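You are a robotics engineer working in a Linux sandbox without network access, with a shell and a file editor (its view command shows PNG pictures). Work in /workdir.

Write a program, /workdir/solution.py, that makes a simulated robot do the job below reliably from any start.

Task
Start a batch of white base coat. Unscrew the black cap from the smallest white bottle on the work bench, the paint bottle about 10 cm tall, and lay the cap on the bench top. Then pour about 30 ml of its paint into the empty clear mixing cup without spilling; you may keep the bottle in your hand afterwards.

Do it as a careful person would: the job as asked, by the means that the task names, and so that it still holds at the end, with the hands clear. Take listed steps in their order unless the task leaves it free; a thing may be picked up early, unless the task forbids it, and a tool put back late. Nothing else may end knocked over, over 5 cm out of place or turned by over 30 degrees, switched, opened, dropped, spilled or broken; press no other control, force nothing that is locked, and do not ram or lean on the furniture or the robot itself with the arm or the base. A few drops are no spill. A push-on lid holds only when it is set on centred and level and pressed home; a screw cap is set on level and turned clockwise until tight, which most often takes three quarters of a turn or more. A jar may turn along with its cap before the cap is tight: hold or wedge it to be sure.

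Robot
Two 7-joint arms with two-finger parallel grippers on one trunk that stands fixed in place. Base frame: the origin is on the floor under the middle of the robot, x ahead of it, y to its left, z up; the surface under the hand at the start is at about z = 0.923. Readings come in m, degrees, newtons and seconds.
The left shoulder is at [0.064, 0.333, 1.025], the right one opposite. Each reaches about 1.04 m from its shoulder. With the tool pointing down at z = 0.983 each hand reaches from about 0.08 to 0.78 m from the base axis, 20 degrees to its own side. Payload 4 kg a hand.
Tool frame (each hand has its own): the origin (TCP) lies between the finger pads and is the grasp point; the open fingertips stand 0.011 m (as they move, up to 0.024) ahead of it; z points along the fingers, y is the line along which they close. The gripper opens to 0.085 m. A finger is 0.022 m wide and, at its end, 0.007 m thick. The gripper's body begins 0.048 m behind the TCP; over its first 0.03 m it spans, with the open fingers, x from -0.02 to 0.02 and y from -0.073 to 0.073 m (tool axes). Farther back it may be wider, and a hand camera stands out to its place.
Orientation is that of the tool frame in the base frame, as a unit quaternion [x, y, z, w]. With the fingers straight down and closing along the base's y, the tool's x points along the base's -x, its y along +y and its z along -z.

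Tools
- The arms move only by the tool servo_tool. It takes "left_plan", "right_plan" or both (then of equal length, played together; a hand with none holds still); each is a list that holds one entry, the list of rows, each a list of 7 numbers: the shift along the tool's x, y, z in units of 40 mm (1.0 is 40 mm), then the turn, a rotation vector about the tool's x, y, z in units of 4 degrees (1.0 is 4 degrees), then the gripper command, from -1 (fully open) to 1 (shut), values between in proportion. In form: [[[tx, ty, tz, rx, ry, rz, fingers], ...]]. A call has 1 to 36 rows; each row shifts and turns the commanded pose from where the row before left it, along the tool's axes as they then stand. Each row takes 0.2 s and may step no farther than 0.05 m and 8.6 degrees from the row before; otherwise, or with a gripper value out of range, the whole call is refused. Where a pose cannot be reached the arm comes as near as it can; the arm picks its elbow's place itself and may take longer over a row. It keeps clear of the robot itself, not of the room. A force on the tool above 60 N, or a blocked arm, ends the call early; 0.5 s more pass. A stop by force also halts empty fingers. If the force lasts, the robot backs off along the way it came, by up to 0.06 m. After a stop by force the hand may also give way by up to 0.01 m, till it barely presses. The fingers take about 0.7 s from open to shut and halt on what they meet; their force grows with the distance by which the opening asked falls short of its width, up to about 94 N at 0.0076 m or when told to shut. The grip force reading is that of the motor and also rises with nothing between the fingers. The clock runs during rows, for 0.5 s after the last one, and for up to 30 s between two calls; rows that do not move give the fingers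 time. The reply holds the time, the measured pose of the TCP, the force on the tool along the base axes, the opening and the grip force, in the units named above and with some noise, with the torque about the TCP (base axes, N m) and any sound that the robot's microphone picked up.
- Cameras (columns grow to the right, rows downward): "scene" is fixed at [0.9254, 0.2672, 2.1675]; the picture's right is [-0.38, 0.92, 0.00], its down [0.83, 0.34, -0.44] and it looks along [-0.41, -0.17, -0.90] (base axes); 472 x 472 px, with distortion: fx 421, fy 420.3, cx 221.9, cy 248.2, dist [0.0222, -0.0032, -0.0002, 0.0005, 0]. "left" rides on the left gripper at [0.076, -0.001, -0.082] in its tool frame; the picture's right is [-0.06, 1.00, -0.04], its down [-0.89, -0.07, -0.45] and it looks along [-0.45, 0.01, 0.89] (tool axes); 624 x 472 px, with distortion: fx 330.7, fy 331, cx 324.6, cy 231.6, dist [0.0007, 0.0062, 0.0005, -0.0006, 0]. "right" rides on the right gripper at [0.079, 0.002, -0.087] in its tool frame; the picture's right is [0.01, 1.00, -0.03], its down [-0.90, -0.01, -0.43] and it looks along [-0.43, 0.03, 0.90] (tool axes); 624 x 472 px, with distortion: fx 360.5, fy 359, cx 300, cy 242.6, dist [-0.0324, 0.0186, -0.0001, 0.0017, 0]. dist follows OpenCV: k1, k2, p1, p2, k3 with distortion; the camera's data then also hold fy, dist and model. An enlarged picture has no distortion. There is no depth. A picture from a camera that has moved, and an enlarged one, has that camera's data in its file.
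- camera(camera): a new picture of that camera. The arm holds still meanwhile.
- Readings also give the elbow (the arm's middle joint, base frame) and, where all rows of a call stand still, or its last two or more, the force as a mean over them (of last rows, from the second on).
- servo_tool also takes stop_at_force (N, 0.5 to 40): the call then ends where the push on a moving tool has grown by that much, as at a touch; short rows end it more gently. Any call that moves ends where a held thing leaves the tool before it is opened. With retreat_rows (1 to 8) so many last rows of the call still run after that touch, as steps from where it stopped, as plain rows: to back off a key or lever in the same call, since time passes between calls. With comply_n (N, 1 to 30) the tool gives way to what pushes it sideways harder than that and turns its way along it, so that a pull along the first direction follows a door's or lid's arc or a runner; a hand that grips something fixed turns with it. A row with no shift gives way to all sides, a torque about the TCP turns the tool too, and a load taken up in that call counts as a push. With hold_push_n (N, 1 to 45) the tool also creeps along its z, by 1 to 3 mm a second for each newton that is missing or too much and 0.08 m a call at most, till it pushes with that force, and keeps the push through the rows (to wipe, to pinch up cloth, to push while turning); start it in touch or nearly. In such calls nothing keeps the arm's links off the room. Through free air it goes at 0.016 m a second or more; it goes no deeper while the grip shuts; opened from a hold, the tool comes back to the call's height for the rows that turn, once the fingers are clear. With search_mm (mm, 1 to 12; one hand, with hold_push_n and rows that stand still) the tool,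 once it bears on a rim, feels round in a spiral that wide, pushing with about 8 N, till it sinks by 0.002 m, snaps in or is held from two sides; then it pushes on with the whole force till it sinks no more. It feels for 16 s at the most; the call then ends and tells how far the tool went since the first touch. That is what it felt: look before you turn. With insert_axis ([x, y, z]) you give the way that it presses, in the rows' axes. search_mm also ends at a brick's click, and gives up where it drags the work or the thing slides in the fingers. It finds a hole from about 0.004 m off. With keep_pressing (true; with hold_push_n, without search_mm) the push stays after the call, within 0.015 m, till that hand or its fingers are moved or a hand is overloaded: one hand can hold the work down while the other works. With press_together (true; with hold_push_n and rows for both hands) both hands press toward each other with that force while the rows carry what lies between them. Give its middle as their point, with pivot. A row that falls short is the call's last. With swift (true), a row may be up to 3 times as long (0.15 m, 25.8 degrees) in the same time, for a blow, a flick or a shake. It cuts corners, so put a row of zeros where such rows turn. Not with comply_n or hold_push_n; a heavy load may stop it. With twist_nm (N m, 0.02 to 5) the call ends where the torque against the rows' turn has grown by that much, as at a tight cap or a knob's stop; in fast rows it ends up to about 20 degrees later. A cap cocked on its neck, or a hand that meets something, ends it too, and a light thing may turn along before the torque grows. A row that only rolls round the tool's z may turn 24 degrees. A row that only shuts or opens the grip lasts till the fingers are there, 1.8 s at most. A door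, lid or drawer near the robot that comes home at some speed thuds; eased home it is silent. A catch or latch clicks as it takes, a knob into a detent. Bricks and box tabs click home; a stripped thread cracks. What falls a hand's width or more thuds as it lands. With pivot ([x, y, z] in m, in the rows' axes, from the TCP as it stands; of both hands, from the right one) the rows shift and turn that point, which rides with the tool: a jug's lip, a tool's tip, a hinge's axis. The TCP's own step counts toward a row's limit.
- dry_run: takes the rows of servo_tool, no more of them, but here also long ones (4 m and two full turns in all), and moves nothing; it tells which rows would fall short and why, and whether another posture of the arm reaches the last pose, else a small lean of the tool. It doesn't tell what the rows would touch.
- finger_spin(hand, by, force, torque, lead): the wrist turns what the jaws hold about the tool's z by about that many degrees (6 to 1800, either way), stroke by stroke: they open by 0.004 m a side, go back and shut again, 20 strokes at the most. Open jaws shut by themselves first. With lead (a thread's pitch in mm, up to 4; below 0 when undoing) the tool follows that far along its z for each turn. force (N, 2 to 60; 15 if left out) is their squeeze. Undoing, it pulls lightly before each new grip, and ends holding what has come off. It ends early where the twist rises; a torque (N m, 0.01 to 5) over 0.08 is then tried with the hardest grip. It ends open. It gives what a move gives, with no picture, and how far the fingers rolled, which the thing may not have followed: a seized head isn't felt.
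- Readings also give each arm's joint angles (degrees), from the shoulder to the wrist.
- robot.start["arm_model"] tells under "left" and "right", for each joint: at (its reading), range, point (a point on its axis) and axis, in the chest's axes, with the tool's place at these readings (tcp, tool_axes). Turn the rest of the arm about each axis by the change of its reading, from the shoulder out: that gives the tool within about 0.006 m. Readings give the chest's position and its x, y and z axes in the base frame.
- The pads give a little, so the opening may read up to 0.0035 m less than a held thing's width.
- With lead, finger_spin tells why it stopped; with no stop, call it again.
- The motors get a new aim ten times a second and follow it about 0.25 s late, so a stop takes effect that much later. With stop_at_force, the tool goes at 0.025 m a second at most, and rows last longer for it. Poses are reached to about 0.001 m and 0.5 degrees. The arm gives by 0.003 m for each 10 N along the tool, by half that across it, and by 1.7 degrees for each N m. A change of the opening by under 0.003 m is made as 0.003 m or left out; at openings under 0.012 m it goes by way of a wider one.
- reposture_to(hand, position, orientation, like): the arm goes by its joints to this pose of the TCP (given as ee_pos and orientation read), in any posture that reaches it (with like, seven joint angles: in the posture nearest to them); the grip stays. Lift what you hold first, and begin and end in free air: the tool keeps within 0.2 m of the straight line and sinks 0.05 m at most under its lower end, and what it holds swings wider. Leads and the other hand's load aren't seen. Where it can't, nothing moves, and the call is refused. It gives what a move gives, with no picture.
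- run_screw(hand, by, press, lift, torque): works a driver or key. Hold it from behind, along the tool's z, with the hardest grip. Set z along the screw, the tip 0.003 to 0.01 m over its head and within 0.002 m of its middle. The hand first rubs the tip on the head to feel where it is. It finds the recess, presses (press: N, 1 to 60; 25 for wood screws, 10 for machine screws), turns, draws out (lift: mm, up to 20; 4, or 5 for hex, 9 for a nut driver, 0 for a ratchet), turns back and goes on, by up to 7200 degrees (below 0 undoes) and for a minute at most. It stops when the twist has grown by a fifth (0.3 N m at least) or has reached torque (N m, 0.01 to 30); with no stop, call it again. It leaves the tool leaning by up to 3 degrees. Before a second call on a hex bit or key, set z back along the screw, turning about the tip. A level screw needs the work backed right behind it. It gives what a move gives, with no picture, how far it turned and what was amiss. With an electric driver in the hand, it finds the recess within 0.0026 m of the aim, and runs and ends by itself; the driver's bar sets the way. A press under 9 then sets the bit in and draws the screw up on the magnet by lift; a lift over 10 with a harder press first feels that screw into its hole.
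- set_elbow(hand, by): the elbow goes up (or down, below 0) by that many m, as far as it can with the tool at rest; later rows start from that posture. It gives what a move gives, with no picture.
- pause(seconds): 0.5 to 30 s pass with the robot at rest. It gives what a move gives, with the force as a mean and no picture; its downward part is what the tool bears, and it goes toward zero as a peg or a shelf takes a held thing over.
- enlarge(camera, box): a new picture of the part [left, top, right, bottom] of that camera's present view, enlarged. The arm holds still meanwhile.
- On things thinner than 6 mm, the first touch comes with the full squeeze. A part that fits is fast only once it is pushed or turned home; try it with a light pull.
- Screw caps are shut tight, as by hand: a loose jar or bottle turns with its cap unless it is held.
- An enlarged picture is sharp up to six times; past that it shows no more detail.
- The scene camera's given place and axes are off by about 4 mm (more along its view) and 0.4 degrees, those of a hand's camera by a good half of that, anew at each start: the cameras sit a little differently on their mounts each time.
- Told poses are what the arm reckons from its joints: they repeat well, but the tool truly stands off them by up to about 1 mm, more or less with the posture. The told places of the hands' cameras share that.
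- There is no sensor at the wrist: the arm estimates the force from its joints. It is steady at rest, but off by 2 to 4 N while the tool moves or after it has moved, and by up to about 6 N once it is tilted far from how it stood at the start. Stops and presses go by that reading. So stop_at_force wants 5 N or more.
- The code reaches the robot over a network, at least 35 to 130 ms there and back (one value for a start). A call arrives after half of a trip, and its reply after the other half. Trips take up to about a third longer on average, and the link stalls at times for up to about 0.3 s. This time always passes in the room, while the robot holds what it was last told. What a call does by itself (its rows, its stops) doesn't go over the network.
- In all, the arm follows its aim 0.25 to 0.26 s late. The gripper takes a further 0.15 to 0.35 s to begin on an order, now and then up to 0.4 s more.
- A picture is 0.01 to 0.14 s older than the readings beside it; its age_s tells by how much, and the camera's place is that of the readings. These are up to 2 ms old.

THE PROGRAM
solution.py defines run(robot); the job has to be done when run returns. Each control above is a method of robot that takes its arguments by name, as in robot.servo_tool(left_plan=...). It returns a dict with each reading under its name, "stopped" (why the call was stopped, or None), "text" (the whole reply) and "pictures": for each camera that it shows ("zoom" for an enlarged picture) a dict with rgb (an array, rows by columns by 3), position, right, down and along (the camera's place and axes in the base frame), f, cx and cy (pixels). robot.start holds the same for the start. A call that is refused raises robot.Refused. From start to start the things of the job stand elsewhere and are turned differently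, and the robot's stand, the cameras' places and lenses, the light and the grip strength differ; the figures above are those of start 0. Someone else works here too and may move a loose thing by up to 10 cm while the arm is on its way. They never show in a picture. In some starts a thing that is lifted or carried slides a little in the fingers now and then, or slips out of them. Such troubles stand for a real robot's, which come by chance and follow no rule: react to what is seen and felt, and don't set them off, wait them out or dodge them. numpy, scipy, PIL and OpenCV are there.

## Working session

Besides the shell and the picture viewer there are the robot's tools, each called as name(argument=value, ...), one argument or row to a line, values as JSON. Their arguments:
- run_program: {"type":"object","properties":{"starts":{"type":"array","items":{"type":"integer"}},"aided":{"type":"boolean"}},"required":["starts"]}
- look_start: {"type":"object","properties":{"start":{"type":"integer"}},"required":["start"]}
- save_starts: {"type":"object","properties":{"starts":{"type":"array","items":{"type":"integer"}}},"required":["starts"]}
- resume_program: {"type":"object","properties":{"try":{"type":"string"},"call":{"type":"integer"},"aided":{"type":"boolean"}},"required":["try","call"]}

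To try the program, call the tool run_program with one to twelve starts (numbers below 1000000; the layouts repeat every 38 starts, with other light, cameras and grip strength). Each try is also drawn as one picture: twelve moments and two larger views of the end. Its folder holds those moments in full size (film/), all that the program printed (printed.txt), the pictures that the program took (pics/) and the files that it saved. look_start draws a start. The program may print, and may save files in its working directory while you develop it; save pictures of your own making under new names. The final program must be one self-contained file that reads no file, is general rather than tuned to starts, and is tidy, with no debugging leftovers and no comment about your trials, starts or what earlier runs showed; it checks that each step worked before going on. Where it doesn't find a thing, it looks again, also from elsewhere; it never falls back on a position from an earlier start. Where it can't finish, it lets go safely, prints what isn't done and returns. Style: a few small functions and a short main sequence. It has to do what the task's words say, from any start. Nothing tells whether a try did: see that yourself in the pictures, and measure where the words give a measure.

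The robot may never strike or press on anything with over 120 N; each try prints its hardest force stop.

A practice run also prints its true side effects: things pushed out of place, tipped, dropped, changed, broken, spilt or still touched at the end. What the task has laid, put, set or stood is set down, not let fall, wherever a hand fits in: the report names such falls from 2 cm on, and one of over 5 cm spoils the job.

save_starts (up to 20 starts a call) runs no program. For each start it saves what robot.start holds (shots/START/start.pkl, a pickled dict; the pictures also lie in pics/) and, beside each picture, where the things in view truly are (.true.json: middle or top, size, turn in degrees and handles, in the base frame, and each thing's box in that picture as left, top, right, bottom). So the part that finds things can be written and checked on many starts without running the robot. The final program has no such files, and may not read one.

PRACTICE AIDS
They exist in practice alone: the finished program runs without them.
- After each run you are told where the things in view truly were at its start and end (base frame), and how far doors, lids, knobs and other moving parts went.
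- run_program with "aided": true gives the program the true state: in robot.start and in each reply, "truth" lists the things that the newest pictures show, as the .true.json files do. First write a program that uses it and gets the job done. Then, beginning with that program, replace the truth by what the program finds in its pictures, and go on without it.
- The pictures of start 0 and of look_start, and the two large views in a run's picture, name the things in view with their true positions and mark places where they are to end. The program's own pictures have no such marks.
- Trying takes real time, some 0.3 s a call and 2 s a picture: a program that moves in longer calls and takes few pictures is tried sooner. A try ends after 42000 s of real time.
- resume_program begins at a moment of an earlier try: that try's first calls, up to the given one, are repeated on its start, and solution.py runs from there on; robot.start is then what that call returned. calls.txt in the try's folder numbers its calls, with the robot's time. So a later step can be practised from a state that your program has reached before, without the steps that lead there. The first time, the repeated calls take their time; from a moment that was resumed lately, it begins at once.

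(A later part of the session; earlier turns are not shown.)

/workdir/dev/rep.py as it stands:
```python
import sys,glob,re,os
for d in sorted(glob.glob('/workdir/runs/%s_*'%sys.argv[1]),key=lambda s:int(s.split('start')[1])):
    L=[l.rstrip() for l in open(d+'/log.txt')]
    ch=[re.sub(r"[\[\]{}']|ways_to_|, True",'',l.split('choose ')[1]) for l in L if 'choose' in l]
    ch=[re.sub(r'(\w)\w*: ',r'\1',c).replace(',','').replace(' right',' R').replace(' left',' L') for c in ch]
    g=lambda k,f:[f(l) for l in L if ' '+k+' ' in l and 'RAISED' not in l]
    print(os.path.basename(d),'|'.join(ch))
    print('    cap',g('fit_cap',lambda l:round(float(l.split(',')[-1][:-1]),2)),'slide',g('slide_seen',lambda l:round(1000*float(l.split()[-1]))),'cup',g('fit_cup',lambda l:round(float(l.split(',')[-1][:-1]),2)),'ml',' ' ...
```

run_program(
  starts=[48,49,53,54,55,56,57,77,78,90],
  aided=true,
)

```text
start 48: the program ran to its end; ended at 247 s after 120 calls; force stops 0; side effects: none; picture: runs/018_start48/film.png
truly, at the start (base frame, m): white paint bottle middle [0.402, -0.209, 0.96], turned 111.0 degrees; work bench top top [0.603, 0.113, 0.912], turned -94.0 degrees; mixing cup middle [0.676, 0.098, 0.953], turned -124.0 degrees; bottle cap middle [0.402, -0.209, 1.004], turned 111.0 degrees; bottle cap middle [0.576, 0.146, 1.071], turned -81.0 degrees; gloss clear bottle middle [0.576, 0.146, 0.995], turned -81.0 degrees; bottle cap middle [0.573, 0.346, 1.108], turned -46.0 degrees; nitrile glove middle [0.567, -0.302, 0.923]; reducer bottle middle [0.573, 0.346, 1.013], turned -46.0 degrees; paper slip middle [0.544, -0.144, 0.915], its own corners [[0.517, -0.131, 0.914], [0.548, -0.173, 0.914], [0.571, -0.156, 0.914], [0.54, -0.114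, 0.914]], 100% lying open; cup lid middle [0.544, -0.144, 0.915], turned -94.0 degrees; tracing pad middle [0.525, -0.576, 0.949], turned -86.0 degrees; plastic bag middle [0.296, -0.636, 0.946]; sketch pad middle [0.532, -0.586, 0.96], turned -87.0 degrees; wrapped panel pack middle [0.524, -0.572, 0.929], turned -87.0 degrees
truly, at the end (base frame, m): white paint bottle middle [0.684, 0.091, 1.244], turned 167.0 degrees; work bench top top [0.603, 0.113, 0.912], turned -94.0 degrees; mixing cup middle [0.676, 0.098, 0.953], turned -124.0 degrees; bottle cap middle [0.663, 0.381, 1.004], turned -165.0 degrees; bottle cap middle [0.573, 0.346, 1.108], turned -46.0 degrees; candy paint bottle middle [0.663, 0.381, 0.96], turned -165.0 degrees; reducer bottle middle [0.573, 0.346, 1.013], turned -46.0 degrees; bottle cap middle [0.576, 0.146, 1.071], turned -81.0 degrees; sanding pad middle [0.62, 0.474, 0.914], turned -27.0 degrees; paper towel middle [0.84, 0.468, 0.923], its own corners [[0.741, 0.527, 0.919], [0.77, 0.388, 0.916], [0.938, 0.404, 0.912], [0.906, 0.553, 0.912]], 82% lying open; gloss clear bottle middle [0.576, 0.146, 0.995], turned -81.0 degrees; right glasses arm middle [0.848, 0.566, 0.918], turned to -0.0 degrees (shut 84.0, open 0.0); cotton swab middle [0.839, 0.189, 0.914], turned 7.0 degrees; reading glasses middle [0.844, 0.657, 0.927], turned -136.0 degrees; light towel middle [0.605, 0.707, 0.919], its own corners [[0.452, 0.795, 0.914], [0.577, 0.565, 0.914], [0.772, 0.625, 0.914], [0.662, 0.852, 0.924]], 52% lying open; left glasses arm middle [0.934, 0.651, 0.918], turned to -0.0 degrees (shut 86.0, open 0.0)
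truly, parts that move: right glasses arm turns from 84 (shut) to 0 (open) degrees: -0 at the start, -0 to -0 on the way, -0 at the end; left glasses arm turns from 86 (shut) to 0 (open) degrees: -0 at the start, -0 to -0 on the way, -0 at the end
Done: the cap lies on the bench and the cup holds 32 ml.

start 49: the program ran to its end; ended at 245 s after 135 calls; force stops 0; side effects: none; picture: runs/018_start49/film.png
truly, at the start (base frame, m): white paint bottle middle [0.406, -0.072, 0.967], turned -107.0 degrees; work bench top top [0.589, 0.099, 0.919], turned -86.0 degrees; mixing cup middle [0.727, 0.095, 0.96], turned 54.0 degrees; bottle cap middle [0.406, -0.072, 1.011], turned -107.0 degrees; bottle cap middle [0.566, 0.121, 1.078], turned -99.0 degrees; bottle cap middle [0.534, 0.328, 1.115], turned -75.0 degrees; gloss clear bottle middle [0.566, 0.121, 1.002], turned -99.0 degrees; reducer bottle middle [0.534, 0.328, 1.02], turned -75.0 degrees; paper slip middle [0.565, -0.163, 0.922], its own corners [[0.537, -0.154, 0.921], [0.573, -0.191, 0.921], [0.593, -0.172, 0.921], [0.557, -0.134, 0.921]], 100% lying open; cup lid middle [0.565, -0.163, 0.922], turned -86.0 degrees; bottle cap middle [0.623, 0.374, 1.011], turned -90.0 degrees; nitrile glove middle [0.609, -0.317, 0.93]; candy paint bottle middle [0.623, 0.374, 0.967], turned -90.0 degrees
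truly, at the end (base frame, m): white paint bottle middle [0.732, 0.105, 1.25], turned -150.0 degrees; work bench top top [0.589, 0.099, 0.919], turned -86.0 degrees; mixing cup middle [0.727, 0.095, 0.96], turned 54.0 degrees; paper slip middle [0.565, -0.163, 0.922], its own corners [[0.537, -0.154, 0.921], [0.573, -0.191, 0.921], [0.593, -0.172, 0.921], [0.557, -0.134, 0.921]], 100% lying open; cup lid middle [0.565, -0.163, 0.922], turned -86.0 degrees; bottle cap middle [0.566, 0.121, 1.078], turned -99.0 degrees; gloss clear bottle middle [0.566, 0.121, 1.002], turned -99.0 degrees; nitrile glove middle [0.609, -0.317, 0.93]; nitrile glove middle [0.802, -0.285, 0.93]; bottle cap middle [0.399, 0.02, 0.927], turned 64.0 degrees; bottle cap middle [0.534, 0.328, 1.115], turned -75.0 degrees; cotton swab middle [0.841, 0.237, 0.92], turned 21.0 degrees; reducer bottle middle [0.534, 0.328, 1.02], turned -75.0 degrees; candy paint bottle middle [0.623, 0.374, 0.967], turned -90.0 degrees; masking film roll middle [0.86, -0.437, 0.927], turned -18.0 degrees
Done: the cap lies on the bench and the cup holds 31 ml.

start 53: the program ran to its end; ended at 259 s after 132 calls; force stops 0; side effects: none; picture: runs/018_start53/film.png
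truly, at the start (base frame, m): white paint bottle middle [0.431, 0.127, 0.96], turned 60.0 degrees; work bench top top [0.571, 0.114, 0.912], turned -96.0 degrees; mixing cup middle [0.742, 0.107, 0.953], turned -140.0 degrees; bottle cap middle [0.431, 0.127, 1.004], turned 60.0 degrees; bottle cap middle [0.524, 0.14, 1.071], turned -116.0 degrees; bottle cap middle [0.558, 0.351, 1.108], turned -117.0 degrees; paper slip middle [0.503, -0.14, 0.915], its own corners [[0.477, -0.126, 0.914], [0.506, -0.169, 0.914], [0.529, -0.153, 0.914], [0.5, -0.11, 0.914]], 100% lying open; cup lid middle [0.503, -0.14, 0.915], turned -96.0 degrees; gloss clear bottle middle [0.524, 0.14, 0.995], turned -116.0 degrees; reducer bottle middle [0.558, 0.351, 1.013], turned -117.0 degrees; nitrile glove middle [0.52, -0.299, 0.923]; bottle cap middle [0.657, 0.376, 1.004], turned -148.0 degrees
truly, at the end (base frame, m): white paint bottle middle [0.744, 0.116, 1.245], turned 50.0 degrees; work bench top top [0.571, 0.114, 0.912], turned -96.0 degrees; mixing cup middle [0.742, 0.107, 0.953], turned -140.0 degrees; paper slip middle [0.503, -0.14, 0.915], its own corners [[0.477, -0.126, 0.914], [0.506, -0.169, 0.914], [0.529, -0.153, 0.914], [0.5, -0.11, 0.914]], 100% lying open; cup lid middle [0.503, -0.14, 0.915], turned -96.0 degrees; nitrile glove middle [0.715, -0.301, 0.923]; bottle cap middle [0.524, 0.14, 1.071], turned -116.0 degrees; gloss clear bottle middle [0.524, 0.14, 0.995], turned -116.0 degrees; nitrile glove middle [0.52, -0.299, 0.923]; bottle cap middle [0.558, 0.351, 1.108], turned -117.0 degrees; cotton swab middle [0.731, 0.25, 0.913], turned -45.0 degrees; bottle cap middle [0.38, 0.06, 0.92], turned -2.0 degrees; reducer bottle middle [0.558, 0.351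, 1.013], turned -117.0 degrees; candy paint bottle middle [0.657, 0.376, 0.96], turned -148.0 degrees; masking film roll middle [0.746, -0.46, 0.92], turned -28.0 degrees
Done: the cap lies on the bench and the cup holds 30 ml.

start 54: the program ran to its end; ended at 269 s after 136 calls; force stops 0; side effects: none; picture: runs/018_start54/film.png
truly, at the start (base frame, m): white paint bottle middle [0.389, 0.105, 0.969], turned -46.0 degrees; work bench top top [0.546, -0.057, 0.92], turned 96.0 degrees; mixing cup middle [0.716, -0.092, 0.961], turned -94.0 degrees; bottle cap middle [0.389, 0.105, 1.012], turned -46.0 degrees; bottle cap middle [0.575, -0.072, 1.079], turned 112.0 degrees; gloss clear bottle middle [0.575, -0.072, 1.003], turned 112.0 degrees; bottle cap middle [0.601, -0.296, 1.116], turned 153.0 degrees; nitrile glove middle [0.318, 0.319, 0.932]; cotton swab middle [0.396, -0.266, 0.922], turned 156.0 degrees; bottle cap middle [0.523, -0.332, 1.012], turned 94.0 degrees; reducer bottle middle [0.601, -0.296, 1.022], turned 153.0 degrees; paper slip middle [0.56, 0.206, 0.923], its own corners [[0.588, 0.198, 0.922], [0.551, 0.234, 0.922], [0.531, 0.214, 0.922], [0.569, 0.178, 0.922]], 100% lying open; cup lid middle [0.56, 0.206, 0.923], turned 96.0 degrees; candy paint bottle middle [0.523, -0.332, 0.969], turned 94.0 degrees; nitrile glove middle [0.51, 0.358, 0.931]; masking film roll middle [0.255, 0.469, 0.93], turned 164.0 degrees
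truly, at the end (base frame, m): white paint bottle middle [0.719, -0.101, 1.254], turned -22.0 degrees; work bench top top [0.546, -0.057, 0.92], turned 96.0 degrees; mixing cup middle [0.716, -0.092, 0.961], turned -94.0 degrees; paper slip middle [0.56, 0.206, 0.923], its own corners [[0.588, 0.198, 0.922], [0.551, 0.234, 0.922], [0.531, 0.214, 0.922], [0.569, 0.178, 0.922]], 100% lying open; cup lid middle [0.56, 0.206, 0.923], turned 96.0 degrees; gloss clear bottle middle [0.575, -0.072, 1.003], turned 112.0 degrees; bottle cap middle [0.575, -0.072, 1.079], turned 112.0 degrees; bottle cap middle [0.601, -0.296, 1.116], turned 153.0 degrees; bottle cap middle [0.38, 0.02, 0.929], turned -67.0 degrees; nitrile glove middle [0.51, 0.358, 0.931]; reducer bottle middle [0.601, -0.296, 1.022], turned 153.0 degrees; bottle cap middle [0.523, -0.332, 1.012], turned 94.0 degrees; candy paint bottle middle [0.523, -0.332, 0.969], turned 94.0 degrees; nitrile glove middle [0.318, 0.319, 0.932]
truly, parts that move: right glasses arm turns from 84 (shut) to 0 (open) degrees: -0 at the start, -0 to -0 on the way, -0 at the end
Done: the cap lies on the bench and the cup holds 30 ml.

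start 55: the program ran to its end; ended at 239 s after 131 calls; force stops 0; side effects: none; picture: runs/018_start55/film.png
truly, at the start (base frame, m): white paint bottle middle [0.366, -0.123, 0.978], turned -50.0 degrees; work bench top top [0.586, 0.112, 0.93], turned -91.0 degrees; mixing cup middle [0.361, -0.028, 0.971], turned -29.0 degrees; bottle cap middle [0.55, 0.142, 1.089], turned -149.0 degrees; bottle cap middle [0.366, -0.123, 1.022], turned -50.0 degrees; gloss clear bottle middle [0.55, 0.142, 1.013], turned -149.0 degrees; nitrile glove middle [0.567, -0.304, 0.941]; paper slip middle [0.537, -0.146, 0.933], its own corners [[0.51, -0.135, 0.932], [0.543, -0.175, 0.932], [0.565, -0.157, 0.932], [0.532, -0.117, 0.932]], 100% lying open; cup lid middle [0.537, -0.146, 0.933], turned -91.0 degrees; bottle cap middle [0.556, 0.355, 1.126], turned -123.0 degrees; tracing pad middle [0.538, -0.575, 0.964], turned -82.0 degrees; reducer bottle middle [0.556, 0.355, 1.031], turned -123.0 degrees; sketch pad middle [0.545, -0.586, 0.973], turned -84.0 degrees; plastic bag middle [0.311, -0.649, 0.964]; wrapped panel pack middle [0.535, -0.575, 0.945], turned -85.0 degrees
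truly, at the end (base frame, m): white paint bottle middle [0.357, -0.022, 1.262], turned -115.0 degrees; work bench top top [0.586, 0.112, 0.93], turned -91.0 degrees; mixing cup middle [0.361, -0.028, 0.971], turned -29.0 degrees; paper slip middle [0.537, -0.146, 0.933], its own corners [[0.51, -0.135, 0.932], [0.543, -0.175, 0.932], [0.565, -0.157, 0.932], [0.532, -0.117, 0.932]], 100% lying open; cup lid middle [0.537, -0.146, 0.933], turned -91.0 degrees; nitrile glove middle [0.567, -0.304, 0.941]; bottle cap middle [0.55, 0.142, 1.089], turned -149.0 degrees; bottle cap middle [0.379, 0.061, 0.938], turned 150.0 degrees; gloss clear bottle middle [0.55, 0.142, 1.013], turned -149.0 degrees; tracing pad middle [0.538, -0.575, 0.964], turned -82.0 degrees; sketch pad middle [0.545, -0.586, 0.973], turned -84.0 degrees; wrapped panel pack middle [0.535, -0.575, 0.945], turned -85.0 degrees; nitrile glove middle [0.762, -0.29, 0.941]; plastic bag middle [0.311, -0.649, 0.964]; bottle cap middle [0.556, 0.355, 1.126], turned -123.0 degrees
Done: the cap lies on the bench and the cup holds 30 ml.

start 56: the program ran to its end; ended at 225 s after 118 calls; force stops 0; side effects: none; picture: runs/018_start56/film.png
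truly, at the start (base frame, m): white paint bottle middle [0.446, -0.19, 0.971], turned -76.0 degrees; work bench top top [0.56, 0.095, 0.923], turned -89.0 degrees; mixing cup middle [0.386, 0.114, 0.964], turned -34.0 degrees; bottle cap middle [0.518, 0.115, 1.082], turned -130.0 degrees; bottle cap middle [0.446, -0.19, 1.015], turned -76.0 degrees; gloss clear bottle middle [0.518, 0.115, 1.006], turned -130.0 degrees; bottle cap middle [0.523, 0.32, 1.119], turned -52.0 degrees; nitrile glove middle [0.558, -0.321, 0.933]; reducer bottle middle [0.523, 0.32, 1.024], turned -52.0 degrees; paper slip middle [0.522, -0.165, 0.926], its own corners [[0.494, -0.155, 0.925], [0.529, -0.194, 0.925], [0.55, -0.175, 0.925], [0.516, -0.136, 0.925]], 100% lying open; cup lid middle [0.522, -0.165, 0.926], turned -89.0 degrees; bottle cap middle [0.598, 0.387, 1.015], turned -101.0 degrees; tracing pad middle [0.54, -0.593, 0.96], turned -80.0 degrees; sketch pad middle [0.547, -0.604, 0.971], turned -82.0 degrees
truly, at the end (base frame, m): white paint bottle middle [0.385, 0.119, 1.253], turned -74.0 degrees; work bench top top [0.56, 0.095, 0.923], turned -89.0 degrees; mixing cup middle [0.386, 0.114, 0.964], turned -34.0 degrees; bottle cap middle [0.38, -0.101, 0.931], turned 94.0 degrees; paper slip middle [0.522, -0.165, 0.926], its own corners [[0.494, -0.155, 0.925], [0.529, -0.194, 0.925], [0.55, -0.175, 0.925], [0.516, -0.136, 0.925]], 100% lying open; cup lid middle [0.522, -0.165, 0.926], turned -89.0 degrees; bottle cap middle [0.518, 0.115, 1.082], turned -130.0 degrees; gloss clear bottle middle [0.518, 0.115, 1.006], turned -130.0 degrees; bottle cap middle [0.523, 0.32, 1.119], turned -52.0 degrees; nitrile glove middle [0.558, -0.321, 0.933]; reducer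 bottle middle [0.523, 0.32, 1.024], turned -52.0 degrees; bottle cap middle [0.598, 0.387, 1.015], turned -101.0 degrees; nitrile glove middle [0.752, -0.3, 0.934]; candy paint bottle middle [0.598, 0.387, 0.971], turned -101.0 degrees
Done: the cap lies on the bench and the cup holds 29 ml.

start 57: the program ran to its end; ended at 360 s after 180 calls; force stops 0; side effects: white paint/cap was dropped, not set down; picture: runs/018_start57/film.png
truly, at the start (base frame, m): white paint bottle middle [0.587, -0.16, 0.968], turned -117.0 degrees; work bench top top [0.575, 0.058, 0.92], turned -95.0 degrees; mixing cup middle [0.624, 0.078, 0.961], turned 58.0 degrees; bottle cap middle [0.536, 0.076, 1.079], turned -46.0 degrees; gloss clear bottle middle [0.536, 0.076, 1.003], turned -46.0 degrees; bottle cap middle [0.554, 0.288, 1.116], turned -119.0 degrees; reducer bottle middle [0.554, 0.288, 1.021], turned -119.0 degrees; bottle cap middle [0.587, -0.16, 1.012], turned -117.0 degrees; paper slip middle [0.512, -0.197, 0.923], its own corners [[0.485, -0.184, 0.922], [0.515, -0.226, 0.922], [0.538, -0.21, 0.922], [0.508, -0.168, 0.922]], 100% lying open; cup lid middle [0.512, -0.197, 0.923], turned -95.0 degrees; nitrile glove middle [0.532, -0.356, 0.93]; bottle cap middle [0.635, 0.33, 1.012], turned -105.0 degrees; candy paint bottle middle [0.635, 0.33, 0.968], turned -105.0 degrees
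truly, at the end (base frame, m): white paint bottle middle [0.635, 0.07, 1.243], turned -48.0 degrees; work bench top top [0.575, 0.058, 0.92], turned -95.0 degrees; mixing cup middle [0.624, 0.078, 0.961], turned 58.0 degrees; bottle cap middle [0.554, 0.288, 1.116], turned -119.0 degrees; reducer bottle middle [0.554, 0.288, 1.021], turned -119.0 degrees; bottle cap middle [0.536, 0.076, 1.079], turned -46.0 degrees; bottle cap middle [0.635, 0.33, 1.012], turned -105.0 degrees; gloss clear bottle middle [0.536, 0.076, 1.003], turned -46.0 degrees; candy paint bottle middle [0.635, 0.33, 0.968], turned -105.0 degrees; sanding pad middle [0.602, 0.432, 0.922], turned -48.0 degrees; cotton swab middle [0.717, 0.193, 0.921], turned -34.0 degrees; bottle cap middle [0.439, -0.02, 0.928], turned -109.0 degrees; light towel middle [0.587, 0.653, 0.927], its own corners [[0.436, 0.743, 0.922], [0.557, 0.511, 0.921], [0.753, 0.568, 0.921], [0.647, 0.796, 0.932]], 52% lying open; paper slip middle [0.512, -0.197, 0.923], its own corners [[0.485, -0.184, 0.922], [0.515, -0.226, 0.922], [0.538, -0.21, 0.922], [0.508, -0.168, 0.922]], 100% lying open; cup lid middle [0.512, -0.197, 0.923], turned -95.0 degrees; paper towel middle [0.818, 0.409, 0.93], its own corners [[0.721, 0.47, 0.927], [0.747, 0.331, 0.924], [0.915, 0.343, 0.92], [0.886, 0.493, 0.92]], 82% lying open
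Looking again: the left hand has lost what it held.
Done: the cap lies on the bench and the cup holds 29 ml.

start 77: the program ran to its end; ended at 242 s after 132 calls; force stops 0; side effects: none; picture: runs/018_start77/film.png
truly, at the start (base frame, m): white paint bottle middle [0.433, 0.042, 0.971], turned -40.0 degrees; work bench top top [0.648, -0.088, 0.923], turned 94.0 degrees; mixing cup middle [0.817, -0.081, 0.964], turned -95.0 degrees; bottle cap middle [0.433, 0.042, 1.015], turned -40.0 degrees; cotton swab middle [0.416, -0.185, 0.925], turned 165.0 degrees; nitrile glove middle [0.44, 0.299, 0.934]; bottle cap middle [0.681, -0.092, 1.082], turned 108.0 degrees; gloss clear bottle middle [0.681, -0.092, 1.006], turned 108.0 degrees; bottle cap middle [0.697, -0.304, 1.119], turned 58.0 degrees; bottle cap middle [0.618, -0.374, 1.015], turned 78.0 degrees; masking film roll middle [0.384, 0.451, 0.933], turned 162.0 degrees; reducer bottle middle [0.697, -0.304, 1.024], turned 58.0 degrees; paper slip middle [0.675, 0.173, 0.926], its own corners [[0.703, 0.164, 0.925], [0.668, 0.202, 0.925], [0.647, 0.182, 0.925], [0.683, 0.145, 0.925]], 100% lying open; cup lid middle [0.675, 0.173, 0.926], turned 94.0 degrees; nitrile glove middle [0.633, 0.328, 0.934]; candy paint bottle middle [0.618, -0.374, 0.971], turned 78.0 degrees
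truly, at the end (base frame, m): white paint bottle middle [0.824, -0.074, 1.259], turned -67.0 degrees; work bench top top [0.648, -0.088, 0.923], turned 94.0 degrees; mixing cup middle [0.817, -0.081, 0.964], turned -95.0 degrees; bottle cap middle [0.697, -0.304, 1.119], turned 58.0 degrees; bottle cap middle [0.618, -0.374, 1.015], turned 78.0 degrees; reducer bottle middle [0.697, -0.304, 1.024], turned 58.0 degrees; candy paint bottle middle [0.618, -0.374, 0.971], turned 78.0 degrees; bottle cap middle [0.681, -0.092, 1.082], turned 108.0 degrees; gloss clear bottle middle [0.681, -0.092, 1.006], turned 108.0 degrees; sanding pad middle [0.673, -0.456, 0.925], turned 176.0 degrees; cotton swab middle [0.416, -0.185, 0.925], turned 165.0 degrees; paper towel middle [0.457, -0.47, 0.934], its own corners [[0.562, -0.516, 0.93], [0.517, -0.382, 0.927], [0.351, -0.418, 0.924], [0.401, -0.562, 0.923]], 82% lying open; right glasses arm middle [0.461, -0.569, 0.929], turned to -0.0 degrees (shut 84.0, open 0.0); bottle cap middle [0.386, -0.018, 0.931], turned 110.0 degrees; reading glasses middle [0.476, -0.658, 0.938], turned 52.0 degrees; paper slip middle [0.675, 0.173, 0.926], its own corners [[0.703, 0.164, 0.925], [0.668, 0.202, 0.925], [0.647, 0.182, 0.925], [0.683, 0.145, 0.925]], 100% lying open
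truly, parts that move: right glasses arm turns from 84 (shut) to 0 (open) degrees: -0 at the start, -0 to -0 on the way, -0 at the end
Done: the cap lies on the bench and the cup holds 30 ml.

start 78: the program ran to its end; ended at 252 s after 127 calls; force stops 0; side effects: none; picture: runs/018_start78/film.png
truly, at the start (base frame, m): white paint bottle middle [0.636, 0.061, 0.969], turned 167.0 degrees; work bench top top [0.699, 0.154, 0.92], turned -93.0 degrees; mixing cup middle [0.808, -0.044, 0.961], turned 149.0 degrees; bottle cap middle [0.656, 0.165, 1.079], turned -100.0 degrees; bottle cap middle [0.636, 0.061, 1.012], turned 167.0 degrees; gloss clear bottle middle [0.656, 0.165, 1.003], turned -100.0 degrees; paper slip middle [0.641, -0.103, 0.923], its own corners [[0.615, -0.091, 0.922], [0.646, -0.132, 0.922], [0.668, -0.115, 0.922], [0.637, -0.074, 0.922]], 100% lying open; bottle cap middle [0.669, 0.385, 1.116], turned -103.0 degrees; cup lid middle [0.641, -0.103, 0.923], turned -93.0 degrees; nitrile glove middle [0.665, -0.261, 0.931]; reducer bottle middle [0.669, 0.385, 1.022], turned -103.0 degrees
truly, at the end (base frame, m): white paint bottle middle [0.812, -0.051, 1.252], turned 103.0 degrees; work bench top top [0.699, 0.154, 0.92], turned -93.0 degrees; mixing cup middle [0.808, -0.044, 0.961], turned 149.0 degrees; gloss clear bottle middle [0.656, 0.165, 1.003], turned -100.0 degrees; bottle cap middle [0.656, 0.165, 1.079], turned -100.0 degrees; paper slip middle [0.641, -0.103, 0.923], its own corners [[0.615, -0.091, 0.922], [0.646, -0.132, 0.922], [0.668, -0.115, 0.922], [0.637, -0.074, 0.922]], 100% lying open; cup lid middle [0.641, -0.103, 0.923], turned -93.0 degrees; nitrile glove middle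 [0.665, -0.261, 0.931]; reducer bottle middle [0.669, 0.385, 1.022], turned -103.0 degrees; nitrile glove middle [0.861, -0.255, 0.932]; bottle cap middle [0.669, 0.385, 1.116], turned -103.0 degrees; bottle cap middle [0.76, 0.417, 1.012], turned -118.0 degrees; candy paint bottle middle [0.76, 0.417, 0.969], turned -118.0 degrees; cotton swab middle [0.946, 0.313, 0.922], turned -25.0 degrees
Done: the cap lies on the bench and the cup holds 29 ml.

start 90: the program ran to its end; ended at 241 s after 134 calls; force stops 0; side effects: none; picture: runs/018_start90/film.png
truly, at the start (base frame, m): white paint bottle middle [0.484, 0.157, 0.96], turned -4.0 degrees; work bench top top [0.595, -0.103, 0.912], turned 96.0 degrees; mixing cup middle [0.78, -0.119, 0.953], turned -142.0 degrees; bottle cap middle [0.484, 0.157, 1.004], turned -4.0 degrees; nitrile glove middle [0.368, 0.273, 0.923]; bottle cap middle [0.632, -0.131, 1.071], turned 144.0 degrees; gloss clear bottle middle [0.632, -0.131, 0.995], turned 144.0 degrees; masking film roll middle [0.305, 0.422, 0.92], turned 164.0 degrees; nitrile glove middle [0.559, 0.312, 0.923]; cotton swab middle [0.452, -0.301, 0.914], turned 115.0 degrees; bottle cap middle [0.656, -0.342, 1.108], turned 95.0 degrees; paper slip middle [0.609, 0.159, 0.915], its own corners [[0.638, 0.152, 0.914], [0.6, 0.187, 0.914], [0.581, 0.167, 0.914], [0.618, 0.131, 0.914]], 100% lying open; cup lid middle [0.609, 0.159, 0.915], turned 96.0 degrees; bottle cap middle [0.582, -0.397, 1.004], turned 136.0 degrees; reducer bottle middle [0.656, -0.342, 1.013], turned 95.0 degrees
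truly, at the end (base frame, m): white paint bottle middle [0.785, -0.107, 1.227], turned 10.0 degrees; work bench top top [0.595, -0.103, 0.912], turned 96.0 degrees; mixing cup middle [0.78, -0.119, 0.953], turned -142.0 degrees; bottle cap middle [0.656, -0.342, 1.108], turned 95.0 degrees; bottle cap middle [0.582, -0.397, 1.004], turned 136.0 degrees; reducer bottle middle [0.656, -0.342, 1.013], turned 95.0 degrees; candy paint bottle middle [0.582, -0.397, 0.96], turned 136.0 degrees; bottle cap middle [0.632, -0.131, 1.071], turned 144.0 degrees; cotton swab middle [0.452, -0.301, 0.914], turned 115.0 degrees; gloss clear bottle middle [0.632, -0.131, 0.995], turned 144.0 degrees; sanding pad middle [0.632, -0.469, 0.914], turned -169.0 degrees; paper towel middle [0.424, -0.494, 0.923], its own corners [[0.531, -0.535, 0.919], [0.479, -0.403, 0.916], [0.316, -0.448, 0.912], [0.373, -0.589, 0.912]], 82% lying open; right glasses arm middle [0.433, -0.593, 0.918], turned to -0.0 degrees (shut 84.0, open 0.0); reading glasses middle [0.452, -0.68, 0.926], turned 54.0 degrees; light towel middle [0.697, -0.689, 0.919], its own corners [[0.863, -0.749, 0.914], [0.7, -0.544, 0.914], [0.518, -0.637, 0.914], [0.665, -0.841, 0.924]], 52% lying open; bottle cap middle [0.42, 0.058, 0.92], turned -178.0 degrees
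truly, parts that move: right glasses arm turns from 84 (shut) to 0 (open) degrees: -0 at the start, -0 to -0 on the way, -0 at the end
Done: the cap lies on the bench and the cup holds 30 ml.
```

```bash
cd /workdir && python3 dev/rep.py 018 | cut -c1-200; grep -v truth runs/018_start57/log.txt | sed -n '/close_in/,/hand_over/p' | grep -E -B3 "left the tool|fallen|close_in|set_down|bottle|reposture" | cut -c1-150 | head -50; grep truth runs/018_start57/log.txt | grep white | cut -c1-60 | uniq -f1 | head
```

```text
018_start48 take L d60 y0 0.059|set_down L y-30 0.029|pour R y60 s-50 0.027|watch L y70 s22 d0.46 0.054
    cap [1.0, 1.0, 0.96] slide [6, -1] cup [0.97] ml 0 0 0 0 0 0 7 11 15 18 24 26 26 31 32 
018_start49 take R d75 y0 0.142|set_down R y20 0.046|pour L y60 s-30 0.031|watch R y40 s0 d0.31 0.066
    cap [1.0, 1.0, 0.98] slide [7, -1] cup [0.88] ml 0 0 0 0 0 0 0 0 7 11 16 20 25 26 27 27 28 28 30 31 
018_start53 take R d60 y-30 0.039|set_down R y-80 0.04|pour L y60 s-30 0.034|watch R y40 s0 d0.31 0.066
    cap [0.99, 1.0, 0.98] slide [6, -2] cup [0.87] ml 0 0 0 0 0 0 0 0 7 11 15 19 25 27 28 28 29 29 30 
018_start54 take L d75 y0 0.151|set_down L y-30 0.036|pour R y60 s-15 0.039|watch L y40 s0 d0.31 0.066
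    cap [0.99, 1.0, 1.0] slide [7, -3] cup [0.89] ml 0 0 0 0 0 0 0 3 9 13 18 22 26 27 28 28 28 29 29 30 
018_start55 take R d75 y30 0.034|set_down R y-30 0.017 False|pour L y40 s30 0.033|watch R y40 s0 d0.31 0.065
    cap [0.93, 0.99, 0.92] slide [7, -2] cup [0.82] ml 0 0 0 0 0 0 0 0 8 11 18 22 25 26 27 28 29 30 
018_start56 take R d75 y0 0.206|set_down R y20 0.057|pour L y40 s0 0.031|watch R y40 s0 d0.31 0.057
    cap [1.0, 0.97, 1.0] slide [8, -2] cup [0.89] ml 0 0 0 0 0 6 10 13 18 23 26 27 28 29 
018_start57 take L d60 y30 0.034|take L d75 y0 0.042|set_down L y-30 0.035|pour R y60 s-70 0.027|watch L y25 s0 d0.46 0.028
    cap [1.0, 1.0, 1.0, 1.0, 1.0] slide [11, 4] cup [0.98] ml 0 0 0 0 0 0 0 0 8 14 18 22 25 26 26 27 28 28 29 29 
018_start77 take R d75 y0 0.141|set_down R y20 0.056|pour L y40 s-70 0.023|watch R y25 s0 d0.46 0.029
    cap [1.0, 0.99, 0.99] slide [8, -2] cup [0.96] ml 0 0 0 0 0 0 4 5 11 16 21 24 24 26 26 28 29 29 30 
018_start78 take L d60 y60 0.038|set_down L y-30 0.039|pour R y0 s50 0.023|pour R y40 s-50 0.023|watch L y-5 s0 d0.31 0.039
    cap [1.0, 1.0, 0.99] slide [7, -1] cup [0.83] ml 0 0 0 0 0 0 0 5 11 15 20 19 24 26 27 28 29 
018_start90 take R d75 y-30 0.031|set_down R y20 0.053|pour L y30 s-70 0.025|watch R y25 s0 d0.46 0.035
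    cap [1.0, 0.97, 0.98] slide [7, -1] cup [0.98] ml 0 0 0 0 0 0 0 0 4 9 13 18 22 26 26 28 28 29 30 
79.8 close_in (array([ 0.5874, -0.1603,  1.0114]), 60)
81.8     servo_tool left [ 0.5796 -0.1587  1.027 ] tilt 60.0 gap 0.024 [ 74  48  57  60 -30  60 -17] elbow 1.3029 
84.0     servo_tool left [ 0.5804 -0.1587  1.0959] tilt 60.1 gap 0.024 [ 71  46  57  48 -28  72 -19] elbow 1.3138 
85.6     servo_tool left [ 0.5    -0.0851  1.1272] tilt 59.9 gap 0.0 [ 89  34  67  69 -20  67 -24] elbow 1.3699 stopped in row 5 (left hand): the held
87.8     servo_tool left [ 0.5    -0.0854  1.127 ] tilt 59.9 gap 0.0852 [ 89  34  67  69 -20  68 -25] elbow 1.3689 
89.5     servo_tool left [ 0.4648 -0.0804  1.25  ] tilt 59.9 gap 0.0852 [ 86  31  67  47 -17  89 -27] elbow 1.3841 
94.0     reposture_to left [0.3698 0.1502 1.2798] tilt 65.2 gap 0.0852 [ 19  -8 -14  75   4  88 -14] elbow 1.441 
95.0     servo_tool right [ 0.3805 -0.2597  1.2798] tilt 0.2 gap 0.0852 [ -67   32  -56   92  124 -105  -70] elbow 1.383 
96.0     servo_tool right [ 0.3805 -0.2598  1.2798] tilt 0.2 gap 0.0852 [ -67   32  -56   92  124 -105  -70] elbow 1.383 
108.1     reposture_to right [ 0.37   -0.1501  1.2797] tilt 64.9 gap 0.0852 [ 17  -8 -15  75   4  88 -14] elbow 1.4411 
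--
135.7     servo_tool right [ 0.4604 -0.3202  1.3402] tilt 58.1 gap 0.0852 [53 -8 41 65  9 89 -4] elbow 1.4419 
138.3     servo_tool right [ 0.5603 -0.4606  1.2992] tilt 52.3 gap 0.0852 [  3  21  66  55 -60 105  69] elbow 1.4152 
138.3 capped_things [[0.554, 0.288, 1.136], [0.538, 0.076, 1.104], [0.541, -0.117, 1.032], [0.636, 0.332, 1.032]]
138.3 bottle [ 0.5415 -0.1195  0.922 ]
138.3 cup [0.624 0.078 0.922]
138.3 meeting_place [ 0.44   -0.02    1.1435]
138.3 meeting_place [ 0.4    -0.08    1.1435]
157.7     reposture_to right [ 0.3804 -0.2602  1.2798] tilt 0.0 gap 0.0852 [ -68   33  -56   92  124 -105  -70] elbow 1.382 
--
165.2     servo_tool left [ 0.5364 -0.1148  1.0265] tilt 75.1 gap 0.0852 [ 67  46  59  59 -44  79  24] elbow 1.3149 
165.2 fit_cap (array([ 0.5383, -0.1173,  1.0106]), 1.0)
166.3     servo_tool left [ 0.5354 -0.1143  1.0271] tilt 75.2 gap 0.0852 [ 67  46  59  59 -44  79  24] elbow 1.316 
166.3 close_in (array([ 0.5383, -0.1173,  1.0106]), 75)
23.6   truth [('white pa', [0.587, -0.16, 0.968], 0), ('mixi
108.9   truth [('white pa', [0.539, -0.117, 0.968], 0), ('mi
175.9   truth [('white pa', [0.439, -0.021, 1.089], 1), ('mi
183.3   truth [('white pa', [0.441, -0.02, 1.089], 1), ('mix
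247.9   truth [('white pa', [0.44, -0.17, 1.088], 0), ('mixi
264.4   truth [('white pa', [0.632, 0.075, 1.248], 0), ('mix
```

```bash
cd /workdir && ls runs/007_start4; head -c 1200 runs/007_start4/log.txt; grep -l "left the tool" runs/00[67]*/*.txt; for d in runs/00[67]*; do echo -n "$d: "; grep -h -i -E "^.{0,12}(lifted|carried|held|meet|hand)" $d/log.txt | cut -c1-110 | tr '\n' '|' | cut -c1-200; echo; done | head -20
```

```text
calls.txt
film
film.png
log.txt
pics
printed.txt
seen.json
solution.py
pick right 50 0
at 42.6 right gap 0.0851 (array([-28.,  -0.,  49.]), 0) [16 32 -9 80 10 28 -7]
gripped 44.5 right gap 0.0244 (array([-28.,  -0.,  49.]), 0) [16 32 -9 80 10 29 -7]
carried 48.5 right gap 0.0244 (array([-29.,   0.,  49.]), 0) [ 57   6 -16  92  42  74 -82]
H closed 54.6 left gap 0.0333 (array([19.,  0., -1.]), 0) [-28  41 -45 129  91 -61 -18]
C open 56.3 left gap 0.0333 (array([19.,  0., -1.]), 0) [-28  41 -45 129  91 -61 -18]
it has come off its thread and is still held -410.0 3
spun 86.5 left gap 0.0333 (array([19., -0., -1.]), 0) [-28  41 -45 129  91 -61 -18]
spun 86.5 right gap 0.0244 (array([-1.,  0., 15.]), 1) [ 18  30 -57  55  25 106 166]
  elbow right 1.394 [0.2161, -0.2579, 1.4092] None 88.2
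over 100.1 right gap 0.0244 (array([ 0., -0., 15.]), 1) [ 16   9 -20 112   4  60  57]
touch 0.024399999999999977
  elbow right 1.445 [0.0719, -0.3368, 1.445] None 108.4
  elbow right 1.4441 [0.0211, -0.3229, 1.4442] None 116.1
pour -19.999999999999993 0
view 0.2 40
  elbow right 1.4199 [0.1969, -0.373, 1.4199] None 122.6
cup [ 0.0005 -0.0014  0.0002] 0.9444444444444444
view 122.6 right gap 0.0851 (array([220., -33., 292.]), 0) [-15  20  19 127 -59  87 152]
45 131.3 left garuns/006_start2/printed.txt
runs/007_start14/log.txt
runs/007_start14/printed.txt
runs/006_start1: 
runs/006_start2: 
runs/006_start3: 
runs/007_start10: carried 45.0 right gap 0.0245 (array([-11.,   0.,  60.]), 0) [ 35  14 -26  75  19  85 -61]|

runs/007_start11: carried 49.5 right gap 0.0244 (array([-12.,   0.,  60.]), 0) [ 38  14 -22  73  18  86 -59]|

runs/007_start12: carried 50.9 right gap 0.0244 (array([-28.,  -1.,  50.]), 1) [ 56   6 -17  94  42  72 -84]|

runs/007_start13: carried 48.8 right gap 0.0243 (array([-29.,   0.,  50.]), 0) [ 57   6 -16  95  42  71 -84]|

runs/007_start14: carried 46.5 left gap 0.0244 (array([-15.,  -1.,  72.]), 1) [ 40  14 -19  74  17  85 -59]|

runs/007_start15: carried 46.0 left gap 0.0245 (array([-11.,  -0.,  59.]), 1) [ 48  13  -9  75  14  84 -56]|

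runs/007_start4: carried 48.5 right gap 0.0244 (array([-29.,   0.,  49.]), 0) [ 57   6 -16  92  42  74 -82]|

runs/007_start5: carried 46.8 right gap 0.0244 (array([-12.,  -0.,  59.]), 0) [ 38  14 -22  74  18  85 -60]|

runs/007_start6: carried 47.8 right gap 0.0244 (array([-12.,  -1.,  59.]), 1) [ 40  14 -20  73  17  86 -59]|grep: runs/006_start1/log.txt: No such file or directory
grep: runs/006_start2/log.txt: No such file or directory
grep: runs/006_start3/log.txt: No such file or directory
```

```bash
cd /workdir && cut -c1-120 runs/007_start14/log.txt | head -14; echo; cut -c1-120 runs/006_start2/printed.txt | head -16; for d in runs/007*; do echo -n "${d#runs/007_}: "; grep -E "^(gripped|carried|C open|spun|over|45|68|7[0-9]|end|back)" $d/log.txt | sed -E 's/^([a-zA-Z0-9.]+).*array\(\[(.*)\]\), ([0-9]+).*/\1[\2]/; s/[ .]//g' | head -8 | tr '\n' ' '; echo; done
```

```text
pick left 75 0
at 41.5 left gap 0.0851 (array([-12.,  -1.,  60.]), 0) [ 13  12 -10 100   3  53  -2]
gripped 43.3 left gap 0.0244 (array([-12.,  -1.,  59.]), 0) [ 13  12 -10 100   3  53  -2]
carried 46.5 left gap 0.0244 (array([-15.,  -1.,  72.]), 1) [ 40  14 -19  74  17  85 -59]
H closed 51.9 right gap 0.0331 (array([4., 0., 2.]), 1) [-26  42 -40 129  91 -64 -16]
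C open 53.4 right gap 0.0331 (array([4., 0., 1.]), 1) [-26  42 -40 129  91 -64 -16]
the grip shut on nothing -1.0 1
spun 69.2 right gap 0.0331 (array([ 4., -0.,  1.]), 1) [-26  42 -40 129  91 -64 -16]
spun 69.2 left gap 0.0 (array([ 1.,  0., 32.]), 1) [ 36  22 -17  61   6  99 -57]
  elbow left 1.416 [0.1891, 0.2449, 1.416] None 70.2
FAILED the left hand did not arrive (stopped in row 2 (left hand): the held thing left the tool; the commanded pose is n

pick left 50 30
at 46.6 left gap 0.0853 (array([-29.,   0.,  50.]), 0) [ 35  26  -4  90  44  41 -71]
gripped 48.8 left gap 0.0244 (array([-28.,   0.,  50.]), 0) [ 35  26  -4  90  44  41 -72]
carried 52.4 left gap 0.0244 (array([-29.,  -0.,  51.]), 0) [ 56   6 -18  94  42  72 -83]
H closed 57.6 right gap 0.0324 (array([19.,  0.,  2.]), 0) [-27  41 -43 129  91 -62 -17]
C open 59.3 right gap 0.0324 (array([19.,  0.,  2.]), 0) [-27  41 -43 129  91 -62 -17]
it has come off its thread and is still held -470.0 4
spun 103.8 right gap 0.0324 (array([19., -0.,  1.]), 0) [-27  41 -43 129  91 -62 -17]
spun 103.8 left gap 0.0244 (array([-0.,  0., 16.]), 0) [  51   21   10   58   -4  102 -153]
over 111.1 left gap 0.0 (array([135.,  83., 210.]), 0) [ 39  -2   6  84  15  80 -57]
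STOP stopped in row 16 (left hand): the held thing left the tool; the commanded pose is now the measured one
start10: gripped[-11,0,60] carried[-11,0,60] C[16,-0,1] spun[16,-0,1] spun[-0,1,20] over[-0,1,19] 45[16,-0,1] 
start11: gripped[-13,1,60] carried[-12,0,60] C[17,0,2] spun[18,-0,2] spun[1,-1,18] over[0,0,19] 45[19,0,1] 
start12: gripped[-28,-1,49] carried[-28,-1,50] C[20,1,0] spun[19,-0,-0] spun[0,0,16] over[-0,0,15] 45[20,-0,0] 
start13: gripped[-29,-0,50] carried[-29,0,50] C[18,0,1] spun[18,1,0] spun[-1,-0,17] over[-0,0,16] 45[19,0,0] 
start14: gripped[-12,-1,59] carried[-15,-1,72] C[4,0,1] spun[4,-0,1] spun[1,0,32] 
start15: gripped[-12,-0,59] carried[-11,-0,59] C[19,-1,2] spun[19,-1,1] spun[1,-0,16] over[-0,-1,16] 45[10,-1,-2] 
start4: gripped[-28,-0,49] carried[-29,0,49] C[19,0,-1] spun[19,-0,-1] spun[-1,0,15] over[0,-0,15] 45[19,1,-1] 
start5: gripped[-12,-0,59] carried[-12,-0,59] C[19,0,1] spun[20,0,0] spun[1,-0,16] over[1,-1,16] 45[20,0,1] 
start6: gripped[-12,0,59] carried[-12,-1,59] C[18,0,1] spun[17,0,1] spun[0,0,17] over[0,0,15] 45[17,0,1] 
start7: gripped[-28,-1,50] carried[-28,-1,50] C[21,0,-0] spun[20,0,-1] spun[-1,0,15] over[1,1,15] 45[20,-0,-1] 
start8: gripped[-27,-0,51] carried[-28,-0,51] C[18,0,-1] spun[18,0,-1] spun[0,0,17] over[0,-1,17] 45[18,0,-0] 
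start9: gripped[-11,-0,59] carried[-12,-1,59] C[19,-1,-0] spun[19,-1,0] spun[-0,0,17] over[0,-0,17] 45[20,-0,0] 
```

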